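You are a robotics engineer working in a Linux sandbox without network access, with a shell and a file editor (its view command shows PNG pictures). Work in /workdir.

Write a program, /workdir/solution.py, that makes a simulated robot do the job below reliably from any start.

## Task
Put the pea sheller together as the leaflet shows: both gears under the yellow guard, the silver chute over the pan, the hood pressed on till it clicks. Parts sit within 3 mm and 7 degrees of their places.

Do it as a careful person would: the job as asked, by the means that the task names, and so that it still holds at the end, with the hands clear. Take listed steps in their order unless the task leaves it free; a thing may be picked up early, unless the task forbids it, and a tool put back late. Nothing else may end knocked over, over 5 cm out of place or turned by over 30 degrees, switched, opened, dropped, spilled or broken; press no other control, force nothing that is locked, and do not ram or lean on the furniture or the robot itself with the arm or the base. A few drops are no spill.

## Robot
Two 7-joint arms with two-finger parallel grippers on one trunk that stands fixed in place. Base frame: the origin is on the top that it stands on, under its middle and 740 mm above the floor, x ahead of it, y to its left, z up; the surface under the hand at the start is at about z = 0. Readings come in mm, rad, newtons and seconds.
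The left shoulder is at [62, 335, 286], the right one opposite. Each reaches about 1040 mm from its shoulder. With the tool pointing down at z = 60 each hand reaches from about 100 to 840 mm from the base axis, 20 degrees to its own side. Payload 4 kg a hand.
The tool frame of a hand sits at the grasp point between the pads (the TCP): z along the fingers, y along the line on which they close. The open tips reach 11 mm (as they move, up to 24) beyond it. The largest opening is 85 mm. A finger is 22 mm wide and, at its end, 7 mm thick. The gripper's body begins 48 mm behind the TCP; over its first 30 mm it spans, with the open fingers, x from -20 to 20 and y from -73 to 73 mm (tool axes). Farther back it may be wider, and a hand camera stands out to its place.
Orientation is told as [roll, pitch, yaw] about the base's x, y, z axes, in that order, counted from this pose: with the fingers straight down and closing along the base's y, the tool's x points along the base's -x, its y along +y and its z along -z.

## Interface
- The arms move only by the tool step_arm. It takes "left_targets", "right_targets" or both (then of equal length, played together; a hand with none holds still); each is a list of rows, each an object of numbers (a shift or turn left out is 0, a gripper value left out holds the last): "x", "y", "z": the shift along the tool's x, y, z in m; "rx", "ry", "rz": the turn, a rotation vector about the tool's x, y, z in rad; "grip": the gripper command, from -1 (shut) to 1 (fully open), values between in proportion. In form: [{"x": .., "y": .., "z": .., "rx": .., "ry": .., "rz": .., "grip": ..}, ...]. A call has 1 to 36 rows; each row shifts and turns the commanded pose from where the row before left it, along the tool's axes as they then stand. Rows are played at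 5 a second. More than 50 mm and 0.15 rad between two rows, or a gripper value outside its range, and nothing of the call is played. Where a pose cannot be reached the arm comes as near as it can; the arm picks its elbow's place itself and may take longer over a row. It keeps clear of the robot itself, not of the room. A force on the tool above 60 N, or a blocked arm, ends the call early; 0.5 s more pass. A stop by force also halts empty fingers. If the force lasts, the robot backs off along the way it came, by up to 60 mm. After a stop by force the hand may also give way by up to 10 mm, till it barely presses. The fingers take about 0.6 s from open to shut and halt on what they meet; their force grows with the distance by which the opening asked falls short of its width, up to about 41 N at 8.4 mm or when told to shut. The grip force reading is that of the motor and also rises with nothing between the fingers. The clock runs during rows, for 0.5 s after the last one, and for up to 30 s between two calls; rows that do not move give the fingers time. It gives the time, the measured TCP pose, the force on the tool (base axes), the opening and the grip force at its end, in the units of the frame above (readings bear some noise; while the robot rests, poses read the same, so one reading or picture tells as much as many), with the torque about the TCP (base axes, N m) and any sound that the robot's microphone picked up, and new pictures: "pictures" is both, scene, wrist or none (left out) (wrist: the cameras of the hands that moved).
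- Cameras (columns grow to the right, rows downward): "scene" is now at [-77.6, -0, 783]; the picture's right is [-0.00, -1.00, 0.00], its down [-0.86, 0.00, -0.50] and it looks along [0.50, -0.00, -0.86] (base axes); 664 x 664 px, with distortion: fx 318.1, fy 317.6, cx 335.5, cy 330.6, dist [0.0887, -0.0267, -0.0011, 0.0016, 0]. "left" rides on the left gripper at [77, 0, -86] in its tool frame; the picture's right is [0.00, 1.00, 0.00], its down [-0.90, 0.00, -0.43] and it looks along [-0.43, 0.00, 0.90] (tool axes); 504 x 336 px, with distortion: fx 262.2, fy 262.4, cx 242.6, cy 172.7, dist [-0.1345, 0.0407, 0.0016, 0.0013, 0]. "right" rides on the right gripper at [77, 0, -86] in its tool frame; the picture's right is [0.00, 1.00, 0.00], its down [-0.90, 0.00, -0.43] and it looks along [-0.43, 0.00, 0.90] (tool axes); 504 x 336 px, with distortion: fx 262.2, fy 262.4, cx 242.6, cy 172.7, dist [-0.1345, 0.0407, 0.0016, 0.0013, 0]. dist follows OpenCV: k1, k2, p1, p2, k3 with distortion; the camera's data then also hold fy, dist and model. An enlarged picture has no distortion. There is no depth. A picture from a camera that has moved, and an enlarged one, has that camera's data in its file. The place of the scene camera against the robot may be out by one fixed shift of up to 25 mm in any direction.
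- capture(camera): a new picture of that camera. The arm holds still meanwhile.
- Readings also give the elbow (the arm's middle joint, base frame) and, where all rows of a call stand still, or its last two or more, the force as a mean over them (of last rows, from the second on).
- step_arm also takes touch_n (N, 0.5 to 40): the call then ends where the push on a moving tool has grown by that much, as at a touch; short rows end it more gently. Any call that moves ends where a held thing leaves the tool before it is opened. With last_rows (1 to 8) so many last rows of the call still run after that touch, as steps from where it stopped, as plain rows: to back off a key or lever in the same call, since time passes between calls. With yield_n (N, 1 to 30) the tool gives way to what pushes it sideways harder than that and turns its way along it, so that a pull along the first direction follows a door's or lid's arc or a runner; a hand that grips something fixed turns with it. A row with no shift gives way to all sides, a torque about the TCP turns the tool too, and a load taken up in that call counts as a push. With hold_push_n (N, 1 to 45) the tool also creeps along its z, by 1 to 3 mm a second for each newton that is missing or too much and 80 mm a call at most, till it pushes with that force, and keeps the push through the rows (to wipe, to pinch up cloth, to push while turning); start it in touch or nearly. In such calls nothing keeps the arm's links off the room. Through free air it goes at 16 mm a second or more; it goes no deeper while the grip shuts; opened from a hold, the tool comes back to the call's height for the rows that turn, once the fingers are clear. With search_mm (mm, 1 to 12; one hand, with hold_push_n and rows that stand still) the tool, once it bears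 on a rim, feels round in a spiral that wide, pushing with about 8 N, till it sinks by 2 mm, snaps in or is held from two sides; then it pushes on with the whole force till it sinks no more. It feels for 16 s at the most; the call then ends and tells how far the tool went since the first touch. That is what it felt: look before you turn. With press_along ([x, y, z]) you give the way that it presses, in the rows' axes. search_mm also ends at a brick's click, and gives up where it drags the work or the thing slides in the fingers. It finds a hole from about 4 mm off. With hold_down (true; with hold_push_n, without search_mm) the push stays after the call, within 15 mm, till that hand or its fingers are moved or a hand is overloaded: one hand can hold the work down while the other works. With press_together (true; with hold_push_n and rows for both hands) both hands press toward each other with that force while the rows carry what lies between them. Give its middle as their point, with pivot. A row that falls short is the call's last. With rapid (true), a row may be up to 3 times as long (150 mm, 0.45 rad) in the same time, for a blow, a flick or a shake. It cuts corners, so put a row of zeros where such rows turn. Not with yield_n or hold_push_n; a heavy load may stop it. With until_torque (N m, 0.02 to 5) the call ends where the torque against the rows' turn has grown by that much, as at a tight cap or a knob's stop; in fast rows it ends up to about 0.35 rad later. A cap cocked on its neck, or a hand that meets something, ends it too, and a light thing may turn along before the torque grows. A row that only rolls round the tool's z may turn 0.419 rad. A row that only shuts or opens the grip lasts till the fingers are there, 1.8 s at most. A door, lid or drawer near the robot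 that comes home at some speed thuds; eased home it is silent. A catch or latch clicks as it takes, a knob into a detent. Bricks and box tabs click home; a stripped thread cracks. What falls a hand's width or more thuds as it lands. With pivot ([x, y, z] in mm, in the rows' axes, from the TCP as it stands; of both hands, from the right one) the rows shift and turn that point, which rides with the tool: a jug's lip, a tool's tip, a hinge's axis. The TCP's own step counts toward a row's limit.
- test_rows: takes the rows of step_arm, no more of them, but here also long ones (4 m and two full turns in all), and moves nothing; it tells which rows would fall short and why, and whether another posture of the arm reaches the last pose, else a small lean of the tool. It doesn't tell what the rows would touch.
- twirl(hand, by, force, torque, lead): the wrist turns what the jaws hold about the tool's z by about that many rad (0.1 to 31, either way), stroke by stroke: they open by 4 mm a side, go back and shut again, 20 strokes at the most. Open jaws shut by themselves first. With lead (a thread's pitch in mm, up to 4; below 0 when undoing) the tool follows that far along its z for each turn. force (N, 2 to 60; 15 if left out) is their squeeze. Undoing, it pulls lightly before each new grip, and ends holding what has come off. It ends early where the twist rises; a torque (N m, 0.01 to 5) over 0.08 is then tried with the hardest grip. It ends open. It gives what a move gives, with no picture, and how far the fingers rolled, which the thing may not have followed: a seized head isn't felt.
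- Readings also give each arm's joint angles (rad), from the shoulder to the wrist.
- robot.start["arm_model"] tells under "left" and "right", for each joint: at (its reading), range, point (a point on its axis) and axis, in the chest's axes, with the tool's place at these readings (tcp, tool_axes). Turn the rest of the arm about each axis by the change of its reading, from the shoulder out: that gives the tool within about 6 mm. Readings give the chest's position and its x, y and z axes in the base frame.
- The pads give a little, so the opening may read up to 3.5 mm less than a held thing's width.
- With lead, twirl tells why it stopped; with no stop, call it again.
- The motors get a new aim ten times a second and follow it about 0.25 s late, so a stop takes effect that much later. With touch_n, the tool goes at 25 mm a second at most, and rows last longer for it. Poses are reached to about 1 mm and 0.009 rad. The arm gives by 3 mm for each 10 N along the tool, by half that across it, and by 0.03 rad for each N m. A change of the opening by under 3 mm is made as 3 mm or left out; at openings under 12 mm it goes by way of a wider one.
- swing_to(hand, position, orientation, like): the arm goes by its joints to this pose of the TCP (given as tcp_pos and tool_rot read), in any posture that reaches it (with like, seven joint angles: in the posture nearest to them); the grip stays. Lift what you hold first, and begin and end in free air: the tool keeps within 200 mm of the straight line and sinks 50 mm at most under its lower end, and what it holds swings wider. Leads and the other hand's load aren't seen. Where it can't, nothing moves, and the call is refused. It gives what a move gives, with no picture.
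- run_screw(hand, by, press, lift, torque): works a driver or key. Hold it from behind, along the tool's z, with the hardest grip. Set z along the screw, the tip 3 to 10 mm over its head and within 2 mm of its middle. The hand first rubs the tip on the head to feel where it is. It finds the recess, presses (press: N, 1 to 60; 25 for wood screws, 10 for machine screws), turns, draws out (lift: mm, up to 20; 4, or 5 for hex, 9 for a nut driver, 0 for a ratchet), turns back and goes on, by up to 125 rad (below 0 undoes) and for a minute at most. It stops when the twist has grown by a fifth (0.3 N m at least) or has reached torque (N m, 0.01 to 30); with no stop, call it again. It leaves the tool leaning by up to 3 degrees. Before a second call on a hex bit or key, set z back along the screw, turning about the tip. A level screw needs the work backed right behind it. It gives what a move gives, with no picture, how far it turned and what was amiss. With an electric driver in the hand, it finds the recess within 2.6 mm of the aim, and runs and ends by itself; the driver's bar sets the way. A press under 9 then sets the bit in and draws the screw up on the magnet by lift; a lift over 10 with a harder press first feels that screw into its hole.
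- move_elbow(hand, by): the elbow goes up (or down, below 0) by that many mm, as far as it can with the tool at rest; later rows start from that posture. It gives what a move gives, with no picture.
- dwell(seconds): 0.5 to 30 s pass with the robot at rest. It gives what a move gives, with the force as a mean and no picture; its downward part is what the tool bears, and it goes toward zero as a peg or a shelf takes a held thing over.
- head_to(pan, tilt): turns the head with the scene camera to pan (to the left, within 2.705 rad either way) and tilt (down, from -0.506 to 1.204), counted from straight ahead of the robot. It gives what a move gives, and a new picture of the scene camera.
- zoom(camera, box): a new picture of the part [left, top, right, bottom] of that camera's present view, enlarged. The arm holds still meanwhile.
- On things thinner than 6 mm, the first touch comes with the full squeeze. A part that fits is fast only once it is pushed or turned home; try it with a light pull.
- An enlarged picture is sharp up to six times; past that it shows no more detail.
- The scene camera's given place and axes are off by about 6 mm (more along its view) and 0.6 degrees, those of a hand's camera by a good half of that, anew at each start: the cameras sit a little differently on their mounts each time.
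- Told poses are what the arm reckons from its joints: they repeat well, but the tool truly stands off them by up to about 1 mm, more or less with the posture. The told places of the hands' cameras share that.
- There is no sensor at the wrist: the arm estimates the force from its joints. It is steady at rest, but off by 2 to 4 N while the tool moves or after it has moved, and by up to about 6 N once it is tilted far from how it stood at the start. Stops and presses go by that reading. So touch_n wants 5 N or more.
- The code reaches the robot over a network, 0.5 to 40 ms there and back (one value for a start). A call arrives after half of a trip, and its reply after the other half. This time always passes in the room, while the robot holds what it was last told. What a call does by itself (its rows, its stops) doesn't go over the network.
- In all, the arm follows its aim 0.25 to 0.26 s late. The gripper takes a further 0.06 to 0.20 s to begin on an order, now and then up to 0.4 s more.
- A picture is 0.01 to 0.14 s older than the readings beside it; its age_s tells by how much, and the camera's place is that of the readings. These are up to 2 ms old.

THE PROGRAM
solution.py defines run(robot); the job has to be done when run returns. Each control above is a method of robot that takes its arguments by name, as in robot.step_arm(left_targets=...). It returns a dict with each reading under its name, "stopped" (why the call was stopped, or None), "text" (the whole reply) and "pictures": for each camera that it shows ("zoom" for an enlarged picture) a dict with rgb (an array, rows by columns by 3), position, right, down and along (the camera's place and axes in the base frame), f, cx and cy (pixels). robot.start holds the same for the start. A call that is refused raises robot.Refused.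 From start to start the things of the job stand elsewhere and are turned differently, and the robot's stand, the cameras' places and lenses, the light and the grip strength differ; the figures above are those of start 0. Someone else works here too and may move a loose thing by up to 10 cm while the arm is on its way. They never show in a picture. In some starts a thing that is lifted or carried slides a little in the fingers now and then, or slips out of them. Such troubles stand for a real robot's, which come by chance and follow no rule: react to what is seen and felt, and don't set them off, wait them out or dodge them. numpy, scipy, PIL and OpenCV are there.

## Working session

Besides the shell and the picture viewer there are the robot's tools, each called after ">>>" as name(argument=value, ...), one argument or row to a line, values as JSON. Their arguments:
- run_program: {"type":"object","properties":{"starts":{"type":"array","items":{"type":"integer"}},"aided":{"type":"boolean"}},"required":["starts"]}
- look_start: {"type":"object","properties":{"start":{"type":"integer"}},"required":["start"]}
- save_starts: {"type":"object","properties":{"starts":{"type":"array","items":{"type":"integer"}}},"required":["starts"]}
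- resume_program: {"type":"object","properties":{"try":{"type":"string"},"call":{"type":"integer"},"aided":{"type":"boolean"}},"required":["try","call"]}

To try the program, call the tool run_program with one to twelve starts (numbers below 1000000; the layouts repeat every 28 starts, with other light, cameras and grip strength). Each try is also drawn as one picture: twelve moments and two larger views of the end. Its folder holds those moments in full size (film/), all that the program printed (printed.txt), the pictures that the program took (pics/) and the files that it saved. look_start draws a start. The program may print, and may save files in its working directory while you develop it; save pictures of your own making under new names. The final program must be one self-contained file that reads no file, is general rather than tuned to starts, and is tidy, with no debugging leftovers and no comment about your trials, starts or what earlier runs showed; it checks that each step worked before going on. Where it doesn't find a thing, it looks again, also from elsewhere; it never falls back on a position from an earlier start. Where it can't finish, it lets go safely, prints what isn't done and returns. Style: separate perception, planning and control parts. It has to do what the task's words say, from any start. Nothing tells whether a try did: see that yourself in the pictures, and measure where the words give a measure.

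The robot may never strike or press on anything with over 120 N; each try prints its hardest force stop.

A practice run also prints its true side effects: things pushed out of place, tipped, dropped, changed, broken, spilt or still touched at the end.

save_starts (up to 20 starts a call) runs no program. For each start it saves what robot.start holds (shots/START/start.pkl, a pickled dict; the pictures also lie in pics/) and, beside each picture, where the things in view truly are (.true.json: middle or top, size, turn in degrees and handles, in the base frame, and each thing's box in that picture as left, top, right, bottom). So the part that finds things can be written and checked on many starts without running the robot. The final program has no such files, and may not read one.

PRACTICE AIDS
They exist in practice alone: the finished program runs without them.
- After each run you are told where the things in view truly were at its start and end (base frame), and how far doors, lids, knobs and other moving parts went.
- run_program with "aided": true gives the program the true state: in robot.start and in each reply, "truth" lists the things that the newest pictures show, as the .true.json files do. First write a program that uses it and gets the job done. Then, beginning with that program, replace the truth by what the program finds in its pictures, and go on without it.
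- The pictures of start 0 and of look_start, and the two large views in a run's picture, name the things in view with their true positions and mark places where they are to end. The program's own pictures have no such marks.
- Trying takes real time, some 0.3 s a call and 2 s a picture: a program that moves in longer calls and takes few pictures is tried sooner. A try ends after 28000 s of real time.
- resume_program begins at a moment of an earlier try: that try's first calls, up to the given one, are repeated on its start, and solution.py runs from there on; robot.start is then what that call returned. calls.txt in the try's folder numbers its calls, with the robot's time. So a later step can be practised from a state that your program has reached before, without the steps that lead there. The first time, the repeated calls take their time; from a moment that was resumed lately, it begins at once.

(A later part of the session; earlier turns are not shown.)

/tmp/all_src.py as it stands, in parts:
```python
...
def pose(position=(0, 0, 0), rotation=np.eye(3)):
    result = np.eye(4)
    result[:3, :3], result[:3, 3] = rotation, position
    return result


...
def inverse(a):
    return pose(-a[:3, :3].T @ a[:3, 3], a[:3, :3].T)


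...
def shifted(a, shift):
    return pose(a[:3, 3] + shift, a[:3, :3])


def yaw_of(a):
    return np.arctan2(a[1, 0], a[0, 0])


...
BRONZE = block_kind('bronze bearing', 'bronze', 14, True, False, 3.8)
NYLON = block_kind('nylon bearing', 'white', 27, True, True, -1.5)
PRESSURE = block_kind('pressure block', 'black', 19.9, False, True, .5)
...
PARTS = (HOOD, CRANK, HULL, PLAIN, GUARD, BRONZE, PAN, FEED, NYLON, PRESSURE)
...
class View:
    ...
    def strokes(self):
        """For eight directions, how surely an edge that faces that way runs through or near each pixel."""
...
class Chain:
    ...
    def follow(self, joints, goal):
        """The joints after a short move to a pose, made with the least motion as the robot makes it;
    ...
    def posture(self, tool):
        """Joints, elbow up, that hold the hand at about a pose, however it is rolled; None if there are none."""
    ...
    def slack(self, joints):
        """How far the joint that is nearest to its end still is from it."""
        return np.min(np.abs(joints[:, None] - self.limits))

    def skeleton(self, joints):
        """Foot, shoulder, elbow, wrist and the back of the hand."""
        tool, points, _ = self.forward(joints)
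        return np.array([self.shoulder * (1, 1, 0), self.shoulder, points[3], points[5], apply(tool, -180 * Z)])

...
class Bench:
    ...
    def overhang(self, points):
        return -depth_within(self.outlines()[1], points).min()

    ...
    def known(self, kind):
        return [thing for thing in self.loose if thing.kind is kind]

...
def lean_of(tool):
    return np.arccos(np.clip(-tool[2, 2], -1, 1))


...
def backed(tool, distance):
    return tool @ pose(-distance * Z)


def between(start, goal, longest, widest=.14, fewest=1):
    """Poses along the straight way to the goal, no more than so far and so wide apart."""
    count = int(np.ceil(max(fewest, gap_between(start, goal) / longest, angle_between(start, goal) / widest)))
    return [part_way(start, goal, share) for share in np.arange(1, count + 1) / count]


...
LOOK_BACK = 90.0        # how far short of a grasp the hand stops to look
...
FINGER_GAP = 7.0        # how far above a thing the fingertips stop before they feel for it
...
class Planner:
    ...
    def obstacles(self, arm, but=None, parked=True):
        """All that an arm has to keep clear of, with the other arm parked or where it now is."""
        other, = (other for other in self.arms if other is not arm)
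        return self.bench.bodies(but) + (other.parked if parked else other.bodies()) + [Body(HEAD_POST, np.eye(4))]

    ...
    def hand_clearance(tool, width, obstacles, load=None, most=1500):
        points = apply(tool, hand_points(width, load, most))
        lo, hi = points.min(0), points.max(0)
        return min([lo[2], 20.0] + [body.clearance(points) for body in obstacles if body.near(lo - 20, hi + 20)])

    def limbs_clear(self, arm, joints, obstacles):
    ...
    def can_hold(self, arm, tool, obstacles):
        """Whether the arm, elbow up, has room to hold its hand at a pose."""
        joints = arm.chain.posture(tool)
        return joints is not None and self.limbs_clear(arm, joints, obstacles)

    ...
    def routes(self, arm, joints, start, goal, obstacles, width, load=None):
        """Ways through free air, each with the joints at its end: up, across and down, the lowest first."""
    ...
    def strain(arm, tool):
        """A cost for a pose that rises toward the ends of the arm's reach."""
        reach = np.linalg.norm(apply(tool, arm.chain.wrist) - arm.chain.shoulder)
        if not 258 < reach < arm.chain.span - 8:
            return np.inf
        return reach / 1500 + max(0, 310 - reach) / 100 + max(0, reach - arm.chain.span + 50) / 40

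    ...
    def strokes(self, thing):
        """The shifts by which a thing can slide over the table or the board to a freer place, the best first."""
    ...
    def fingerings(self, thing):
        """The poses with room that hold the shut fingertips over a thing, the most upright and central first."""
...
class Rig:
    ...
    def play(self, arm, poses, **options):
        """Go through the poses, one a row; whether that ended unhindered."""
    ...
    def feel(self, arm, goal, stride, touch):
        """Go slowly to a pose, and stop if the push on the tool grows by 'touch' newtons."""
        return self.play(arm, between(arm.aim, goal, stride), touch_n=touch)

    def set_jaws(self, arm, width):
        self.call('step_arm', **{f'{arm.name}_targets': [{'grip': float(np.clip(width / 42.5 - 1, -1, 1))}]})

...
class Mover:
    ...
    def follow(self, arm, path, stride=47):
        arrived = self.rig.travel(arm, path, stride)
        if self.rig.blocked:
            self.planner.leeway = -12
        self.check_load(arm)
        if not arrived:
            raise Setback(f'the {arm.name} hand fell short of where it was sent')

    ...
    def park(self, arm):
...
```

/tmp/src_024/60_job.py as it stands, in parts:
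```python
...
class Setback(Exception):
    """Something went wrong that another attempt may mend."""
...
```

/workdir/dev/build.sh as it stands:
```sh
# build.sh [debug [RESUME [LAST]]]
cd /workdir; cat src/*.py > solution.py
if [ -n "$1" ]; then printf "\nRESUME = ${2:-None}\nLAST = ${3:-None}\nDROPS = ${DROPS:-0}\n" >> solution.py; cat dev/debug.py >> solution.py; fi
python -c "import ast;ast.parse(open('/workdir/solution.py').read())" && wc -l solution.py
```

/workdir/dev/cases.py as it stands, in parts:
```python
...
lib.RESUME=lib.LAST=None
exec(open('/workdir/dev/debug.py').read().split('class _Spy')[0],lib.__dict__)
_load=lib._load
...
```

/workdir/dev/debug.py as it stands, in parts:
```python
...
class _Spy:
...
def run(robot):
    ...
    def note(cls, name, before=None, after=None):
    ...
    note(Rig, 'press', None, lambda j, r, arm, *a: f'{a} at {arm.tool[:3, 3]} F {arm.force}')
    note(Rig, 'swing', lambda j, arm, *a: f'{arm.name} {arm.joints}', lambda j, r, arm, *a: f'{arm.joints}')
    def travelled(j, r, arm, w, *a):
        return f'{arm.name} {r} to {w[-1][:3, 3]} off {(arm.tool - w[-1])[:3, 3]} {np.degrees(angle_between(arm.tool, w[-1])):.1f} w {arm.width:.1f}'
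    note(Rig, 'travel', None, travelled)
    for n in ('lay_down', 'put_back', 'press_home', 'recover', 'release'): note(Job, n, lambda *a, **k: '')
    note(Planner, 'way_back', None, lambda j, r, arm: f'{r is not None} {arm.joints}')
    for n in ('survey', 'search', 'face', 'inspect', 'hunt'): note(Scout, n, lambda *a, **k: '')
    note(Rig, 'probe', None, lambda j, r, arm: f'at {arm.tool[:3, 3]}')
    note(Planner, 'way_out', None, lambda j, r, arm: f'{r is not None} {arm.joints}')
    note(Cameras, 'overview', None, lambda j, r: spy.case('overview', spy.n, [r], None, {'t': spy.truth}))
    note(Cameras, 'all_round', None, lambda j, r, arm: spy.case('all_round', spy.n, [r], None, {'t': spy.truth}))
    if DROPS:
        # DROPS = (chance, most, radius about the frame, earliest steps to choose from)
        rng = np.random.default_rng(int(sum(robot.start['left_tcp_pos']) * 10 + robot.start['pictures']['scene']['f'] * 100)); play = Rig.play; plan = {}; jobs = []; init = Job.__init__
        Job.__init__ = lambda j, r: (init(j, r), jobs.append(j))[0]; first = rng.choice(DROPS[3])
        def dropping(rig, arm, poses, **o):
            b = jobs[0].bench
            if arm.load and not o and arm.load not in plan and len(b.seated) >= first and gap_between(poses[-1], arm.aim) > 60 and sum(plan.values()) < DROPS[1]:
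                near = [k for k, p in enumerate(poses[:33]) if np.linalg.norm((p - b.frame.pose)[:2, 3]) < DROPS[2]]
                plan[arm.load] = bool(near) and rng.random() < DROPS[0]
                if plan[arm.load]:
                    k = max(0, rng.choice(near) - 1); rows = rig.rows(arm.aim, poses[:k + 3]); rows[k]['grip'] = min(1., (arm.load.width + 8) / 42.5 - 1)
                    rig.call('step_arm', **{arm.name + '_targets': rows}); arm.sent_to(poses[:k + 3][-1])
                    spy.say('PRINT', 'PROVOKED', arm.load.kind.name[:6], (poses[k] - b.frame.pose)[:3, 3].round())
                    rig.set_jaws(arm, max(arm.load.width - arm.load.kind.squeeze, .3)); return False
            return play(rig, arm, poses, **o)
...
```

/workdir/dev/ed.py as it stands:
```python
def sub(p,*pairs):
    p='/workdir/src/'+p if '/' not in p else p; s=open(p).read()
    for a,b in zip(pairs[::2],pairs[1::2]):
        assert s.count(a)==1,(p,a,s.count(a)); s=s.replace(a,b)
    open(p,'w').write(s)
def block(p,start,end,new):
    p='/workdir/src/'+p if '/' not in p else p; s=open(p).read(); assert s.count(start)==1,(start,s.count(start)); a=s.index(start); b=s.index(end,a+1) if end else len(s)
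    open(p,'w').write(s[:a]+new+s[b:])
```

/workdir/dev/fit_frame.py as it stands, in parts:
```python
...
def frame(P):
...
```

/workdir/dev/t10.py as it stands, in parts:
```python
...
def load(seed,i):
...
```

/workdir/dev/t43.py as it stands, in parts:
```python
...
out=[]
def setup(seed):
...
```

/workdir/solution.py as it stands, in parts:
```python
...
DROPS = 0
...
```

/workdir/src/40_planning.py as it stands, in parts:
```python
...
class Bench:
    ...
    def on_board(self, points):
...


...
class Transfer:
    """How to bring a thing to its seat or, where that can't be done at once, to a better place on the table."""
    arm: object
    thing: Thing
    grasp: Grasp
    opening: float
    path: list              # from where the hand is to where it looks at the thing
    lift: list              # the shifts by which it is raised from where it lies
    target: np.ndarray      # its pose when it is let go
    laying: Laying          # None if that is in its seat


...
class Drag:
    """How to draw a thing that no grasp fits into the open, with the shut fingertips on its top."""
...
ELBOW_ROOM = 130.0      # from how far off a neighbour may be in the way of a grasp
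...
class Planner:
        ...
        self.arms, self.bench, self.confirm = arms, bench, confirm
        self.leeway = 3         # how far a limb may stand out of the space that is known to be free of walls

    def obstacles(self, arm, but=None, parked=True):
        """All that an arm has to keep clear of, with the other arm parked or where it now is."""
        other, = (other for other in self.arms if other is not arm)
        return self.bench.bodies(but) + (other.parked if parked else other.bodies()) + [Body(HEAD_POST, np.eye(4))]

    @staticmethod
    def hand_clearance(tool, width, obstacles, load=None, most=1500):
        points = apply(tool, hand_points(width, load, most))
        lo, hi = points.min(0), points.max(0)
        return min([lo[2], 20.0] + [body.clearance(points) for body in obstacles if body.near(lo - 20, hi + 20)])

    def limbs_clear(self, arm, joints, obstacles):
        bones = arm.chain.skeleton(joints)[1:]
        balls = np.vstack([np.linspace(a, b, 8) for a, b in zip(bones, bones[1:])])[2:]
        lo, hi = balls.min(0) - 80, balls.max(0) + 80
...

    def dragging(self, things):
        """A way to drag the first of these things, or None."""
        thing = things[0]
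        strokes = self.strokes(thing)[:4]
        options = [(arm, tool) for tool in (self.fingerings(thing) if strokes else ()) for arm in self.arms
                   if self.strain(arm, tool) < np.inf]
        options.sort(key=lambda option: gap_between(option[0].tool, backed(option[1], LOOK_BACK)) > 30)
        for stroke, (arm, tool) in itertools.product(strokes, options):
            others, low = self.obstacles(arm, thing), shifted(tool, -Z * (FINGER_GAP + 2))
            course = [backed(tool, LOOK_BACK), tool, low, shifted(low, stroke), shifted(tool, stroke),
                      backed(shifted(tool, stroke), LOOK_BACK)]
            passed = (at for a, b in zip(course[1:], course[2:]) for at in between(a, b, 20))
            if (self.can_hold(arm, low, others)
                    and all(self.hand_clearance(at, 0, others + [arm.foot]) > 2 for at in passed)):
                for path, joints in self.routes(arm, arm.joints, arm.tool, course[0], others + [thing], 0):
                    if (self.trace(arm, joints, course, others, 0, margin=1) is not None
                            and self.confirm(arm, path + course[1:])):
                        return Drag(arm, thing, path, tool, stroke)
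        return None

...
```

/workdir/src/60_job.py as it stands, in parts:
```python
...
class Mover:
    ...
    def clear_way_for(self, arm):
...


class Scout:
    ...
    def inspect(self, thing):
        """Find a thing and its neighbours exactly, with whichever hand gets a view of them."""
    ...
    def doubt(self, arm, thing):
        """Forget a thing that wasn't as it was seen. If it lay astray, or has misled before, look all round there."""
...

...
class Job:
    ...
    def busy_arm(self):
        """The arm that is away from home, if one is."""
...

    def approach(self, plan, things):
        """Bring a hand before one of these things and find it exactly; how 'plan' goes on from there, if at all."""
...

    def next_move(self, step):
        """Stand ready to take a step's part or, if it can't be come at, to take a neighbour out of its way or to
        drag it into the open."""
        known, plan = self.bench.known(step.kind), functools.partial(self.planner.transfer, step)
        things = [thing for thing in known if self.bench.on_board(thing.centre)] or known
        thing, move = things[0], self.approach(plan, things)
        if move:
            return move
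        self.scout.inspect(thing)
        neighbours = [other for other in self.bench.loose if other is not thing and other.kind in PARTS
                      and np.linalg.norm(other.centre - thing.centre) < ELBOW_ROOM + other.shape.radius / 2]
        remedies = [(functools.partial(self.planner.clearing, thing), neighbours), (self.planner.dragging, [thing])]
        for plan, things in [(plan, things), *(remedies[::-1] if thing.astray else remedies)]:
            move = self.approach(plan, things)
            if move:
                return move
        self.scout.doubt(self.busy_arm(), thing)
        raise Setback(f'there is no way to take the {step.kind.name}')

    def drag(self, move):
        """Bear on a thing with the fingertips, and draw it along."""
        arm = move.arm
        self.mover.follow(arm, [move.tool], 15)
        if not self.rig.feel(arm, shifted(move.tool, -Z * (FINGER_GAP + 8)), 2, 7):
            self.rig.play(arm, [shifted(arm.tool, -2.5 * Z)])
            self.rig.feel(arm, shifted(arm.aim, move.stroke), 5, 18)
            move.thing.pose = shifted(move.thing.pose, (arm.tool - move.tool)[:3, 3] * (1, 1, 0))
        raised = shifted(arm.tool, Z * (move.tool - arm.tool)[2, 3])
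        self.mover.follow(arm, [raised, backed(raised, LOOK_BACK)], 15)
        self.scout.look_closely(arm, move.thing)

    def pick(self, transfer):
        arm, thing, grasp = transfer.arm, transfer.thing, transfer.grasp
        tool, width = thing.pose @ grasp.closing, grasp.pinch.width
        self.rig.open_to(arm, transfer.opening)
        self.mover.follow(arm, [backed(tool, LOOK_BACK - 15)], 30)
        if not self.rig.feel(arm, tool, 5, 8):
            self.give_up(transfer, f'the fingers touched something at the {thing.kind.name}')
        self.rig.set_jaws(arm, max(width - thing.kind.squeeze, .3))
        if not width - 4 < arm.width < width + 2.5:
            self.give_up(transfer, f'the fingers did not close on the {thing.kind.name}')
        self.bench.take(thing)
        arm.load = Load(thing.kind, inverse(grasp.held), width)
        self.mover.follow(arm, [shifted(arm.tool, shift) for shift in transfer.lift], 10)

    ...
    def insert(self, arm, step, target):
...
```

View /workdir/runs/032_start257/film.png

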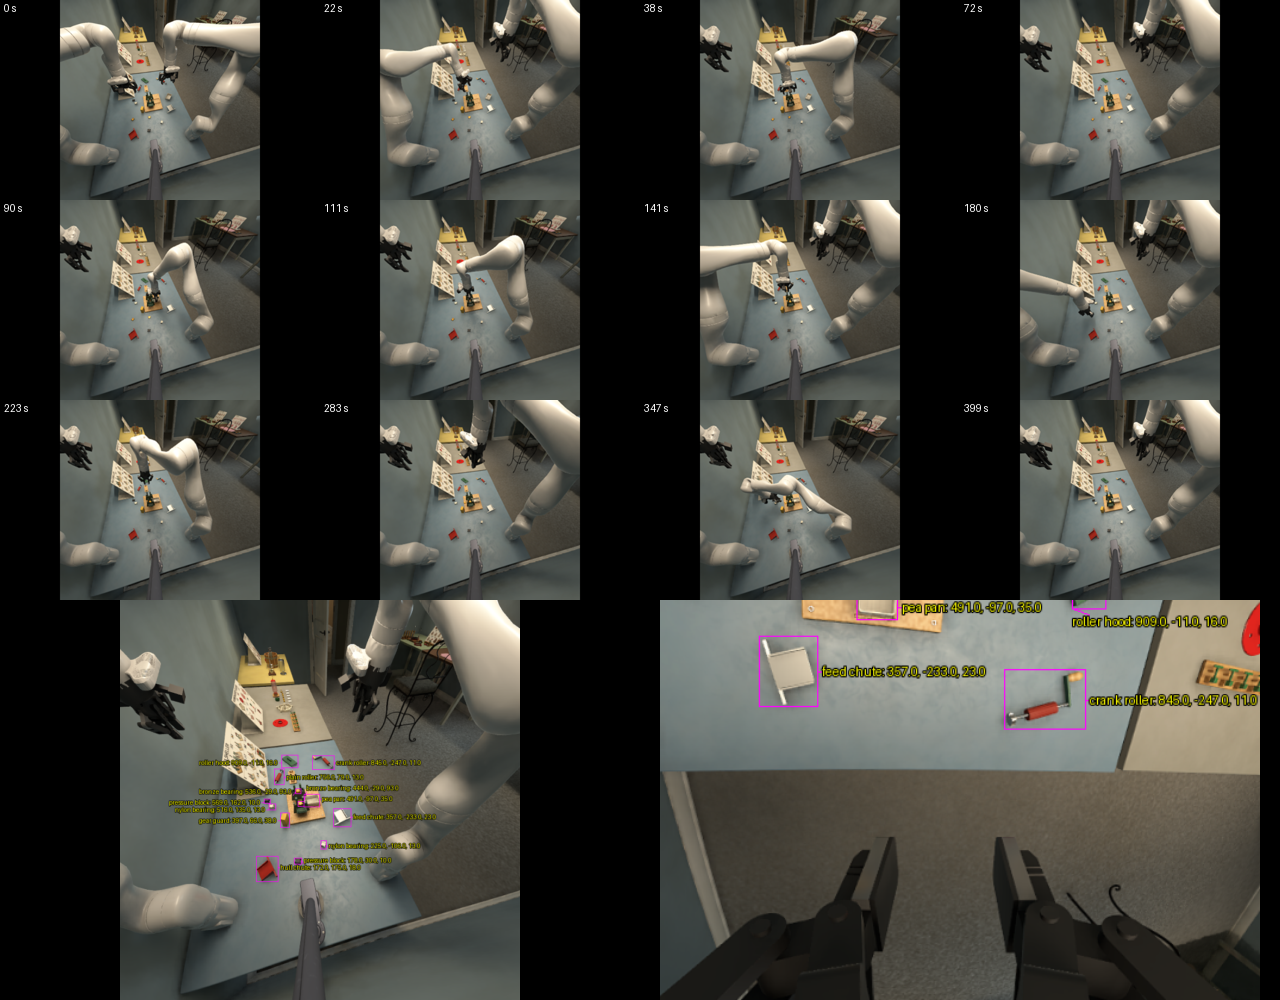

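```bash
cd /workdir/dev; cat > t44.py <<'EOF'
from t43 import *
import collections
for seed in eval(sys.argv[1]):
    j,step,n,i,k,c,inpan=setup(seed); P=j.planner; b=j.bench; t=b.known(step.kind)[0]; F=b.frame.pose
    for a in j.arms: j.mover.park(a)
    fr=P.freedom; got=[]
    P.freedom=lambda t,s:(got.append(((F[:3,:3].T@(s*np.ones(3)))[:2].round().tolist(),fr(t,s))),got[-1][1])[1]
    t0=time.process_time(); S=P.strokes(t); t1=time.process_time(); print(seed,'L',n,step.kind.name,k,np.round(c),'yaw',round(np.degrees(yaw_of(inverse(F)@t.pose))),got)
    T=list(P.fingerings(t)); t2=time.process_time()
    print('   fingerings',len(T),collections.Counter(round(lean_of(x),2) for x in T),f'{t1-t0:.1f}s {t2-t1:.1f}s')
    for stroke in S[:2]:
        C=collections.Counter()
        for tool in T:
          for arm in j.arms:
            others, low = P.obstacles(arm, t), shifted(tool, -Z * (FINGER_GAP + 2))
            course = [backed(tool, LOOK_BACK), tool, low, shifted(low, stroke), shifted(tool, stroke), backed(shifted(tool, stroke), LOOK_BACK)]
            passed = [at for a, b_ in zip(course[1:], course[2:]) for at in between(a, b_, 20)]
            if P.strain(arm,tool)==np.inf: r='strain'
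            elif arm.chain.posture(low) is None: r='ik'
            elif not P.can_hold(arm,low,others): r='limbs'
            elif not all(P.hand_clearance(at, 0, others + [arm.foot]) > 2 for at in passed): r='course'
            else: r='ok'
            C[arm.name[0]+r]+=1
        print('     ',(F[:3,:3].T@stroke).round(),dict(C))
EOF
(timeout 560 python t44.py "[1,12,16]" > /tmp/a.txt 2>&1 &) ; timeout 560 python t44.py "[17,18,5,6]" > /tmp/b.txt 2>&1; sleep 5; cat /tmp/a.txt /tmp/b.txt
```

```text
1 L 7 bronze bearing 1 [27. -4.] yaw -18 [([0.0, 65.0], 21), ([-29.0, 69.0], 32), ([-67.0, 67.0], 28), ([-51.0, 21.0], 0), ([-50.0, 0.0], 0), ([-9.0, -4.0], 0), ([0.0, 0.0], 0)]
   fingerings 12 Counter({np.float64(0.9): 6, np.float64(1.2): 4, np.float64(1.05): 2}) 9.0s 4.8s
      [-29.  69.   0.] {'lcourse': 5, 'rcourse': 5, 'lok': 4, 'rok': 4, 'llimbs': 3, 'rlimbs': 2, 'rstrain': 1}
      [-67.  67.   0.] {'lcourse': 9, 'rcourse': 9, 'llimbs': 3, 'rlimbs': 2, 'rstrain': 1}
12 L 5 pressure block 1 [-9.  1.] yaw -118 [([30.0, -0.0], 0), ([32.0, 13.0], 0), ([32.0, 32.0], 0), ([25.0, 60.0], 6), ([0.0, 60.0], 10), ([-15.0, 37.0], 1), ([-14.0, 14.0], 0), ([-14.0, 6.0], 0), ([-15.0, 0.0], 0), ([-14.0, -6.0], 0), ([-7.0, -7.0], 0), ([7.0, -7.0], 0), ([14.0, -6.0], 0), ([0.0, 0.0], 0)]
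   fingerings 25 Counter({np.float64(1.2): 14, np.float64(1.05): 9, np.float64(0.9): 2}) 19.5s 7.8s
      [ 0. 60.  0.] {'llimbs': 22, 'rcourse': 1, 'lstrain': 3, 'rlimbs': 3, 'rik': 4, 'rstrain': 17}
      [25. 60.  0.] {'llimbs': 22, 'rcourse': 1, 'lstrain': 3, 'rlimbs': 3, 'rik': 4, 'rstrain': 17}
16 L 0 nylon bearing 2 [-6.  4.] yaw 28 [([25.0, 0.0], 0), ([28.0, 11.0], 0), ([28.0, 28.0], 0), ([25.0, 60.0], 12), ([0.0, 60.0], 23), ([-15.0, 37.0], 4), ([-14.0, 14.0], 0), ([-14.0, 6.0], 0), ([-15.0, 0.0], 0), ([-9.0, -4.0], 0), ([9.0, -4.0], 0), ([0.0, 0.0], 0)]
   fingerings 79 Counter({np.float64(1.2): 40, np.float64(1.05): 26, np.float64(0.9): 11, np.float64(0.7): 2}) 13.3s 6.5s
      [ 0. 60. -0.] {'lcourse': 2, 'rcourse': 5, 'llimbs': 77, 'rstrain': 54, 'rok': 3, 'rik': 9, 'rlimbs': 8}
      [25. 60. -0.] {'lcourse': 2, 'rcourse': 6, 'llimbs': 77, 'rstrain': 54, 'rok': 2, 'rik': 9, 'rlimbs': 8}
17 L 7 nylon bearing 2 [-17.  10.] yaw 168 [([35.0, -0.0], 0), ([37.0, 15.0], 0), ([46.0, 46.0], 4), ([23.0, 55.0], 17), ([0.0, 55.0], 29), ([-0.0, -10.0], 0), ([4.0, -9.0], 0), ([7.0, -7.0], 0), ([23.0, -10.0], 0), ([0.0, 0.0], 0)]
   fingerings 88 Counter({np.float64(1.2): 31, np.float64(1.05): 28, np.float64(0.9): 23, np.float64(0.7): 6}) 15.3s 6.4s
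      [ 0. 55.  0.] {'lcourse': 10, 'rcourse': 35, 'lok': 10, 'rok': 16, 'lstrain': 67, 'lik': 1, 'rlimbs': 37}
      [23. 55.  0.] {'lcourse': 12, 'rcourse': 40, 'lok': 8, 'rok': 11, 'lstrain': 67, 'lik': 1, 'rlimbs': 37}
18 L 1 pressure block 3 [13.  4.] yaw 51 [([10.0, -0.0], 0), ([9.0, 4.0], 0), ([7.0, 7.0], 0), ([10.0, 23.0], 0), ([0.0, 60.0], 25), ([-25.0, 60.0], 13), ([-35.0, 35.0], 0), ([-32.0, 13.0], 0), ([-35.0, 0.0], 0), ([-9.0, -4.0], 0), ([9.0, -4.0], 0), ([0.0, 0.0], 0)]
   fingerings 44 Counter({np.float64(1.2): 29, np.float64(1.05): 11, np.float64(0.9): 4}) 16.2s 6.9s
      [ 0. 60. -0.] {'llimbs': 39, 'rcourse': 22, 'rok': 11, 'rik': 10, 'lstrain': 5, 'rstrain': 1}
      [-25.  60.  -0.] {'llimbs': 39, 'rcourse': 15, 'rok': 18, 'rik': 10, 'lstrain': 5, 'rstrain': 1}
5 L 13 pressure block 2 [18. 17.] yaw 103 [([4.0, 9.0], 0), ([0.0, 45.0], 15), ([-19.0, 46.0], 9), ([-46.0, 46.0], 9), ([-37.0, 15.0], 0), ([-40.0, 0.0], 0), ([-37.0, -15.0], 0), ([-21.0, -21.0], 0), ([-10.0, -23.0], 0), ([-0.0, -20.0], 0), ([4.0, -9.0], 0), ([0.0, 0.0], 0)]
   fingerings 89 Counter({np.float64(1.2): 32, np.float64(1.05): 26, np.float64(0.9): 21, np.float64(0.7): 10}) 17.5s 7.5s
      [ 0. 45.  0.] {'llimbs': 82, 'rcourse': 44, 'rok': 37, 'rik': 1, 'lcourse': 2, 'rstrain': 7, 'lstrain': 5}
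      [-19.  46.   0.] {'llimbs': 82, 'rcourse': 35, 'rok': 46, 'rik': 1, 'lcourse': 2, 'rstrain': 7, 'lstrain': 5}
6 L 9 bronze bearing 1 [-9.  9.] yaw 135 [([35.0, 0.0], 0), ([32.0, 13.0], 0), ([35.0, 35.0], 2), ([23.0, 55.0], 29), ([0.0, 55.0], 20), ([-23.0, 55.0], 43), ([-18.0, 18.0], 0), ([-14.0, 6.0], 0), ([-15.0, 0.0], 0), ([-14.0, -6.0], 0), ([-14.0, -14.0], 0), ([-6.0, -14.0], 0), ([-0.0, -15.0], 0), ([6.0, -14.0], 0), ([14.0, -14.0], 0), ([32.0, -13.0], 0), ([0.0, 0.0], 0)]
   fingerings 266 Counter({np.float64(0.9): 58, np.float64(1.05): 56, np.float64(1.2): 44, np.float64(0.05): 41, np.float64(0.7): 41, np.float64(0.4): 26}) 15.2s 3.5s
      [-23.  55.   0.] {'lcourse': 87, 'rcourse': 93, 'rlimbs': 28, 'lstrain': 23, 'lok': 8, 'rok': 30, 'llimbs': 148, 'rik': 10, 'rstrain': 105}
      [23. 55. -0.] {'lcourse': 76, 'rcourse': 82, 'lok': 19, 'rok': 41, 'rlimbs': 28, 'lstrain': 23, 'llimbs': 148, 'rik': 10, 'rstrain': 105}
```

```bash
cd /workdir/dev; cat > t45.py <<'EOF'
from t43 import *
import collections
for seed in eval(sys.argv[1]):
    j,step,n,i,k,c,inpan=setup(seed); P=j.planner; b=j.bench; t=b.known(step.kind)[0]; F=b.frame.pose
    for a in j.arms: j.mover.park(a)
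    S=P.strokes(t); T=list(P.fingerings(t)); print(seed,'L',n,step.kind.name,np.round(c), j.arms[0].chain.limits.T)
    def trace(arm, joints, waypoints, obstacles, width=None, load=None, margin=0.0):
        for start, goal in zip(waypoints, waypoints[1:]):
            for tool in between(start, goal, 30, .15):
                q=joints; slack, joints = arm.chain.slack(joints), arm.chain.follow(joints, tool)
                if joints is None: W['ik']+=1; return None
                if arm.chain.slack(joints) < .03 < slack: W['lim%d'%np.argmin(np.abs(joints[:,None]-arm.chain.limits).min(1))]+=1; return None
                if not P.limbs_clear(arm, joints, obstacles): W['over' if b.overhang(arm.chain.skeleton(joints)[1:])>3 else 'limb']+=1; return None
                if width is not None and P.hand_clearance(tool, width, obstacles + [arm.foot], load, 150) < margin: W['hand%d'%margin]+=1; return None
        return joints
    P.trace=trace
    for stroke in S[:1]:
        cnt=0
        for tool in T:
          for arm in j.arms:
            others, low = P.obstacles(arm, t), shifted(tool, -Z * (FINGER_GAP + 2))
            course = [backed(tool, LOOK_BACK), tool, low, shifted(low, stroke), shifted(tool, stroke), backed(shifted(tool, stroke), LOOK_BACK)]
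            passed = [at for a, b_ in zip(course[1:], course[2:]) for at in between(a, b_, 20)]
            if P.strain(arm,tool)<np.inf and P.can_hold(arm,low,others) and all(P.hand_clearance(at, 0, others + [arm.foot]) > 2 for at in passed) and cnt<10:
                cnt+=1; W=collections.Counter(); R=list(P.routes(arm, arm.joints, arm.tool, course[0], others + [t], 0)); w1=dict(W); W.clear()
                ok=[trace(arm,q,course,others,0,margin=1) is not None for _,q in R]
                print('  ',arm.name[0],round(lean_of(tool),2),tool[:3,2].round(1),tool[:3,0].round(1),w1,len(R),sum(ok),dict(W),'hold look',P.can_hold(arm,course[0],others),P.can_hold(arm,course[-1],others))
EOF
(timeout 560 python t45.py "[1,16]" > /tmp/a.txt 2>&1 &) ; timeout 560 python t45.py "[17,18]" > /tmp/b.txt 2>&1; sleep 5; cat /tmp/a.txt /tmp/b.txt
```

```text
1 L 7 bronze bearing [27. -4.] [[-3.05 -2.2  -3.05  0.03 -3.05 -2.04 -3.05]
 [ 3.05  2.2   3.05  2.53  3.05  2.04  3.05]]
   l 0.9 [-0.7 -0.4 -0.6] [ 0.5 -0.9  0. ] {'lim5': 2, 'ik': 2} 4 0 {'over': 4} hold look True False
   r 0.9 [-0.7 -0.4 -0.6] [ 0.5 -0.9  0. ] {'lim5': 6} 2 0 {'over': 2} hold look True False
   l 0.9 [-0.7 -0.4 -0.6] [-0.5  0.9  0. ] {'lim5': 8, 'lim6': 4, 'over': 4} 0 0 {} hold look True False
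   r 0.9 [-0.7 -0.4 -0.6] [-0.5  0.9  0. ] {'lim5': 2, 'ik': 4} 2 0 {'over': 2} hold look True False
   l 1.2 [-0.9 -0.2 -0.4] [ 0.3 -1.   0. ] {'over': 2, 'lim5': 4, 'ik': 2} 0 0 {} hold look False False
   r 1.2 [-0.9 -0.2 -0.4] [ 0.3 -1.   0. ] {'lim5': 8} 0 0 {} hold look False False
   l 1.2 [-0.9 -0.2 -0.4] [-0.3  1.   0. ] {'lim5': 8, 'lim6': 4, 'over': 4} 0 0 {} hold look False False
   r 1.2 [-0.9 -0.2 -0.4] [-0.3  1.   0. ] {'lim5': 5, 'ik': 2, 'over': 1} 0 0 {} hold look False False
16 L 0 nylon bearing [-6.  4.] [[-3.05 -2.2  -3.05  0.03 -3.05 -2.04 -3.05]
 [ 3.05  2.2   3.05  2.53  3.05  2.04  3.05]]
   r 0.9 [-0.  -0.8 -0.6] [ 1. -0.  0.] {'ik': 2, 'lim5': 5, 'limb': 1} 0 0 {} hold look False False
   r 0.9 [-0.  -0.8 -0.6] [-1.  0.  0.] {'lim5': 8} 0 0 {} hold look False False
   r 1.05 [ 0.2 -0.8 -0.5] [-1.  -0.3  0. ] {'lim5': 3, 'ik': 5} 0 0 {} hold look False False
17 L 7 nylon bearing [-17.  10.] [[-3.05 -2.2  -3.05  0.03 -3.05 -2.04 -3.05]
 [ 3.05  2.2   3.05  2.53  3.05  2.04  3.05]]
   l 0.7 [-0.6  0.  -0.8] [-0. -1.  0.] {'ik': 3, 'lim5': 3} 2 0 {'ik': 2} hold look True False
   r 0.7 [-0.6  0.  -0.8] [-0. -1.  0.] {'lim5': 5} 3 0 {'over': 3} hold look True False
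   l 0.7 [-0.6  0.  -0.8] [-0.  1.  0.] {'ik': 2, 'lim5': 6} 0 0 {} hold look True False
   r 0.7 [-0.6  0.  -0.8] [-0.  1.  0.] {'lim5': 5} 3 0 {'over': 3} hold look True False
   l 0.9 [-0.8  0.  -0.6] [-0. -1.  0.] {'over': 2, 'lim5': 5, 'ik': 1} 0 0 {} hold look False False
   r 0.9 [-0.8  0.  -0.6] [-0. -1.  0.] {'over': 2, 'lim5': 6} 0 0 {} hold look False False
   r 0.9 [-0.8  0.2 -0.6] [-0.3 -1.   0. ] {'over': 2, 'lim5': 6} 0 0 {} hold look False False
   r 0.9 [-0.8  0.2 -0.6] [0.3 1.  0. ] {'over': 3, 'lim5': 4, 'ik': 1} 0 0 {} hold look False False
   l 0.9 [-0.8  0.  -0.6] [-0. -1.  0.] {'over': 2, 'lim5': 4, 'ik': 2} 0 0 {} hold look False False
   r 0.9 [-0.8  0.  -0.6] [-0. -1.  0.] {'over': 2, 'lim5': 6} 0 0 {} hold look False False
18 L 1 pressure block [13.  4.] [[-3.05 -2.2  -3.05  0.03 -3.05 -2.04 -3.05]
 [ 3.05  2.2   3.05  2.53  3.05  2.04  3.05]]
   r 0.9 [-0.  -0.8 -0.6] [ 1. -0.  0.] {'hand15': 2, 'ik': 1, 'lim5': 5} 0 0 {} hold look False False
   r 0.9 [-0.  -0.8 -0.6] [-1.  0.  0.] {'lim5': 7, 'hand15': 1} 0 0 {} hold look False False
   r 1.05 [ 0.2 -0.8 -0.5] [-1.  -0.3  0. ] {'lim5': 4, 'ik': 4} 0 0 {} hold look True False
   r 1.2 [ 0.2 -0.9 -0.4] [-1.  -0.3  0. ] {'lim5': 8} 0 0 {} hold look False False
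   r 1.2 [ 0.2 -0.9 -0.4] [-1.  -0.3  0. ] {'lim5': 8} 0 0 {} hold look False False
   r 1.2 [ 0.2 -0.9 -0.4] [-1.  -0.3  0. ] {'lim5': 8} 0 0 {} hold look False False
   r 1.2 [ 0.2 -0.9 -0.4] [ 0.1 -0.4  0.9] {'over': 8} 0 0 {} hold look False False
   r 1.2 [ 0.2 -0.9 -0.4] [-1.  -0.3  0. ] {'lim5': 8} 0 0 {} hold look False False
   r 1.2 [ 0.5 -0.8 -0.4] [0.9 0.5 0. ] {'over': 8} 0 0 {} hold look True False
   r 1.2 [ 0.5 -0.8 -0.4] [-0.9 -0.5  0. ] {'lim5': 7, 'hand15': 1} 0 0 {} hold look True False
```

```bash
cd /workdir; python - <<'EOF'
import sys; sys.path.insert(0,'/workdir/dev')
from ed import *
block('40_planning.py','    def dragging(self','    @staticmethod\n    def lookouts','''    def dragging(self, thing):
        """A way to drag a thing, or None. The hand comes in above the line along which it draws the thing out."""
        strokes = self.strokes(thing)[:4]
        for stroke, tool, arm in itertools.product(strokes, self.fingerings(thing) if strokes else (), self.arms):
            others, low = self.obstacles(arm, thing), shifted(tool, -Z * (FINGER_GAP + 2))
            course = [shifted(tool, stroke), tool, low, shifted(low, stroke)]
            if (self.strain(arm, low) < np.inf and self.can_hold(arm, low, others)
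                    and all(self.hand_clearance(at, 0, [arm.foot, *bodies]) > 2
                            for ends, bodies in ((course[2:], others), (course[:2], others + [thing]))
                            for at in ends[:1] + between(*ends, 15))):
                for path, joints in self.routes(arm, arm.joints, arm.tool, course[0], others + [thing], 0):
                    if self.trace(arm, joints, course, others) is not None and self.confirm(arm, path + course[1:]):
                        return Drag(arm, thing, path, tool, stroke)
        return None

''')
sub('40_planning.py','''    path: list              # from where the hand is to where it looks at the thing
    tool: np.ndarray        # the hand's pose just above the thing
    stroke: np.ndarray
    opening = 0.0
''','''    path: list              # from where the hand is to above where the thing is to end
    tool: np.ndarray        # the hand's pose just above the thing
    stroke: np.ndarray
''')
block('60_job.py','    def next_move(self','    def pick(self','''    def next_move(self, step):
        """Stand ready to take a step's part or, if it can't be come at, to take a neighbour out of its way; or
        plan how to drag it into the open."""
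        known, plan = self.bench.known(step.kind), functools.partial(self.planner.transfer, step)
        things = [thing for thing in known if self.bench.on_board(thing.centre)] or known
        thing, move = things[0], self.approach(plan, things)
        if move:
            return move
        self.scout.inspect(thing)
        neighbours = [other for other in self.bench.loose if other is not thing and other.kind in PARTS
                      and np.linalg.norm(other.centre - thing.centre) < ELBOW_ROOM + other.shape.radius / 2]
        remedies = [functools.partial(self.approach, functools.partial(self.planner.clearing, thing), neighbours),
                    functools.partial(self.planner.dragging, thing)]
        move = self.approach(plan, things)
        for remedy in remedies[::-1] if thing.astray else remedies:
            move = move or remedy()
        if not move:
            self.scout.doubt(self.busy_arm(), thing)
            raise Setback(f'there is no way to take the {step.kind.name}')
        return move

    def drag(self, move):
        """Bear on a thing with the shut fingertips, and draw it along."""
        arm, thing = move.arm, move.thing
        self.mover.clear_way_for(arm)
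        self.rig.set_jaws(arm, 0)
        self.mover.follow(arm, move.path)
        self.mover.follow(arm, [move.tool], 10)
        if not self.rig.feel(arm, shifted(move.tool, -Z * (FINGER_GAP + 8)), 2, 7):
            self.rig.play(arm, [shifted(arm.tool, -2.5 * Z)])
            self.rig.feel(arm, shifted(arm.aim, move.stroke), 5, 18)
            thing.pose = shifted(thing.pose, (arm.tool - move.tool)[:3, 3] * (1, 1, 0))
        self.mover.follow(arm, [shifted(arm.tool, Z * (move.tool - arm.tool)[2, 3]), move.path[-1]], 10)
        self.scout.inspect(thing)

''')
EOF
cd dev; (timeout 570 python t43.py "[1,16,5,6,7,8,10]" > /tmp/a.txt 2>&1 &) ; timeout 570 python t43.py "[17,18,12,21,22,23,25,26]" > /tmp/b.txt 2>&1; cat /tmp/a.txt /tmp/b.txt
```

```text
1 ok   L 7 bronze 2 d1 [27. -4.]  DRAG l52 [-29.  69.] | bronz:r33*29/28 | bronz:r0 23s 
16 FAIL L 0 nylon  4 d2 [-6.  4.]   25s there is no way to take the nylon bearing.
5 ok   L 13 pressu 8 d2 [18. 17.]  DRAG r40 [ 0. 45.] | press:r11*11/0p1 | press:l22*54/14 | press:l11*45/34 | press:l0 210s 
6 ok   L 9 bronze 2 d1 [-9.  9.]  DRAG l40 [-23.  55.] | bronz:r0*45/45 | bronz:l0 33s 
7 ok   L 21 bronze 1 d3 [24. 32.]  DRAG r40 [-13.  32.] | bronz:l33*39/18p1 | bronz:l33*29/28p1 | bronz:r0 23s 
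8 ok   L 0 bronze 2 d1 [22. 10.]  DRAG r40 [-23.  55.] | bronz:l11*56/45 | bronz:l0 30s 
10 ok   L 1 nylon  5 d2 [-18.  35.]  DRAG l40 [ 0. 30.] | nylon:l33*42/15p1 | nylon:r0 25s 
17 ok   L 7 nylon  5 d2 [-17.  10.]  DRAG r40 [ 0. 55.] | nylon:r11*11/0p2 | nylon:l33*42/15p1 | nylon:r0 26s 
18 ok   L 1 pressu 7 d3 [13.  4.]  DRAG r69 [ 0. 60.] | press:r11*11/0p2 | press:l44*29/17p1 | press:r0 73s 
12 FAIL L 5 pressu 8 d1 [-9.  1.]  gear :l0*0/0 110s there is no way to take the pressure block.
21 ok   L 13 bronze 1 d1 [ 6. 28.]  DRAG l3 [15. 37.] | bronz:r44*29/17 | bronz:r0 35s 
22 ok   L 9 bronze 2 d1 [-2. 44.]  bronz:r44*46/44p2 | bronz:l0 9s 
23 ok   L 21 nylon  4 d2 [ 9. 37.]  DRAG l23 [-28.  28.] | nylon:l33*42/15p1 | nylon:r0 38s 
25 FAIL L 7 pressu 7 d0 [-30.  -1.]   31s there is no way to take the pressure block.
26 ok   L 1 pressu 8 d1 [19. 19.]  DRAG r40 [ 0. 45.] | press:l11*67/34 | press:l0 48s 
```

```bash
cd /workdir; for f in runs/*/log.txt; do if ! grep -q PROVOKED $f; then grep -H "PRINT haul" $f | awk -F'[][]' '{split($1,a," "); print a[1], a[5],a[6], a[7],a[8], "["$2"]"}' ; fi; done | sed 's/runs\///; s/\/log.txt://' | awk '$5>0.6 || $4>0.6' | cut -c1-90 | head -90
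```

```text
020_start116 haul nylon 4 0.65 [-139.    8.   10.]
022_start203 haul gear g 4 [-51.  71.  57.]
022_start203 haul gear g 4 [-51.  74.  73.]
022_start206 haul hood 4 0.37 [ 191. -143.   30.]
022_start211 haul gear g 4 [-72. -60.  83.]
022_start211 haul gear g 4 [86.  2. 87.]
022_start211 haul gear g 4 [84.  2. 55.]
022_start211 haul gear g 4 [150.  -5.  41.]
022_start211 haul gear g 4 [-71. -83.  40.]
022_start211 haul gear g 4 [-59. -65.  55.]
022_start211 haul gear g 4 [ 70. -11. 141.]
022_start2111023.2 gear g 4 0.34 [83.  8. 51.]
022_start2111113.8 gear g 4 0.35 [-72. -78.  35.]
022_start2111193.7 gear g 4 0.36 [ 52.  -5. 117.]
022_start2111240.3 gear g 4 0.43 [-42. -81.  41.]
022_start2111323.6 gear g 4 0.42 [-38. -76.  46.]
022_start2111408.6 gear g 4 0.43 [79.  2. 47.]
022_start2111458.5 gear g 4 0.36 [-63. -70.  42.]
022_start2111573.3 gear g 4 0.41 [-55. -60.  84.]
022_start2111658.8 gear g 4 0.36 [83.  5. 90.]
022_start2111734.7 gear g 4 0.39 [149.  35.  87.]
028_start222 haul hull c 3 [ -1.  55. 111.]
029_start224 haul crank 4 0.65 [ 173. -104.   38.]
029_start224 haul hood 4 0.70 [139. 174.  14.]
029_start225 haul feed c 4 [ -5. -67. 111.]
029_start225 haul feed c 4 [ -3. -66.  54.]
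029_start225 haul feed c 4 [ 14. -59.  55.]
029_start225 haul feed c 3 [  2. -22.  36.]
029_start225 haul feed c 3 [  2. -22.  36.]
029_start225 haul feed c 3 [  2. -22.  37.]
029_start225 haul feed c 3 [  2. -22.  37.]
029_start225 haul feed c 3 [  2. -22.  36.]
029_start225 haul feed c 3 [  2. -22.  37.]
029_start225 haul feed c 3 [  2. -22.  37.]
029_start225 haul feed c 3 [  2. -22.  37.]
029_start2251000.5 feed c 3 0.63 [  2. -22.  36.]
029_start2251044.8 feed c 3 0.64 [  2. -22.  36.]
029_start228 haul nylon 4 0.39 [-59. -10. 107.]
029_start229 haul pressu 4 0.70 [-134.   31.    8.]
029_start230 haul bronze 4 0.35 [-60. -32.  82.]
030_start242 haul hull c 4 [  0.   9. 104.]
031_start253 haul bronze 4 0.32 [ 51. -24.  56.]
031_start257 haul bronze 4 0.77 [21. 22. 24.]
031_start257 haul gear g 4 [ 33. 139.  21.]
031_start257 haul bronze 4 0.72 [ 0. -0. 25.]
031_start257 haul bronze 4 0.71 [ 0.  0. 26.]
031_start257 haul bronze 4 0.79 [ 0. -0. 25.]
031_start257 haul bronze 4 0.75 [-0.  0. 25.]
031_start257 haul bronze 4 0.71 [ 0. -0. 26.]
031_start257 haul bronze 4 0.76 [-0. -0. 25.]
031_start257 haul bronze 4 0.77 [ 0. -0. 25.]
031_start257 haul bronze 4 0.68 [-0.  0. 26.]
031_start257 haul bronze 4 0.78 [ 0. -0. 25.]
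031_start258 haul nylon 4 0.50 [158. 150.  48.]
031_start258 haul nylon 4 0.43 [146. 140.  60.]
031_start259 haul crank 4 0.13 [ -82. -173.  108.]
031_start259 haul nylon 4 0.70 [138. 110.  12.]
031_start259 haul gear g 4 [-51.  70.  70.]
031_start259 haul gear g 4 [-69. -73.  48.]
032_start257 haul bronze 4 0.74 [21. 22. 26.]
032_start257 haul bronze 4 0.78 [-1. 51. 24.]
```

```bash
cd /workdir; pkill -f t43.py; python - <<'EOF'
import sys; sys.path.insert(0,'/workdir/dev')
from ed import *
sub('/workdir/dev/debug.py',"    note(Rig, 'probe',","    note(Job, 'drag', lambda j, m: f'PRINT DRAG {m.arm.name} lean {np.degrees(lean_of(m.tool)):.0f} stroke {m.stroke.round()} from {(m.thing.centre - j.bench.frame.pose[:3, 3]).round()}', lambda j, r, m: f'PRINT dragged to {(m.thing.centre - j.bench.frame.pose[:3, 3]).round()}')\n    note(Rig, 'probe',",
"if arm.load and not o and arm.load not in plan and","if arm.load and (len(DROPS) < 5 or arm.load.kind in (BRONZE, NYLON, PRESSURE)) and not o and arm.load not in plan and")
EOF
cat dev/sum.py; DROPS="(1,2,42,[1,1,2,4,5,7],1)" sh dev/build.sh debug None 8
```

```text
import sys,glob,re,itertools
for f in sorted(glob.glob(f'/workdir/runs/{sys.argv[1]}*/log.txt'),key=lambda f:int(f.split('start')[1].split('/')[0])):
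    out=[]
    for l in open(f):
        m=re.match(r'\s*[\d.]+ #(\d+)\s+(.*)',l)
        if not m: out.append(l.strip()[:80]) if 'Error' in l else 0; continue
        n,s=m.groups()
        p=re.match(r'pick (\w)\w+ (\w{3}).* final=(\w+) pinch (\d+) lean (\d+) skew (\S+)',s)
        if p: out.append(f"{p[2]}:{p[1]}{p[5]}"+('*' if p[3]=='False' else '')+(f'p{p[4]}' if p[4]!='0' else '')+(f's{p[6]}' if p[6]!='0.0' else ''))
        elif s.startswith('PRINT'): out.append('DONE' if 'put together' in s else 'STOPPED' if 'Stopped' in s else f"[{re.sub(' +',' ',s[6:].replace('Setback: ','').replace('the ','').replace(' out of fingers.','').split(' err')[0].replace('shown ',''))[:50]}]@{n}")
        elif s.startswith('probe'): out.append(f'probe@{n}')
        elif s.startswith(('face','way_out','way_back','inspect','REFUSED')): out.append(s.split()[0]+'@'+n)
        elif s.startswith('all_round'): out.append('look')
        elif s.startswith('STOP') and 'as much as was asked' not in s and 'sank' not in s and 'left the tool' not in s: out.append('{'+s.split('):')[-1][:50]+'}@'+n)
        elif 'heard' in s and 'EXTRA' in s: out.append('<'+re.search(r"'heard': '([^']*)",s)[1]+'>')
        elif s.startswith('press ('): out.append('P'+s[7:9])
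        elif s.startswith('END'): out.append(s[4:]+' sim'+l.split()[0])
    o=[]
    if len(sys.argv)>2: out=[x for x in out if not re.match(r'\w{3}:\w\d+$|P\d\d|<',x)]
    for k,g in itertools.groupby(out,lambda s:s.split('@')[0]):
        g=list(g); o.append(g[0]+(f'x{len(g)}' if len(g)>1 else ''))
    print(f.split('start')[1].split('/')[0]+':',' '.join(o))
3053 solution.py
```

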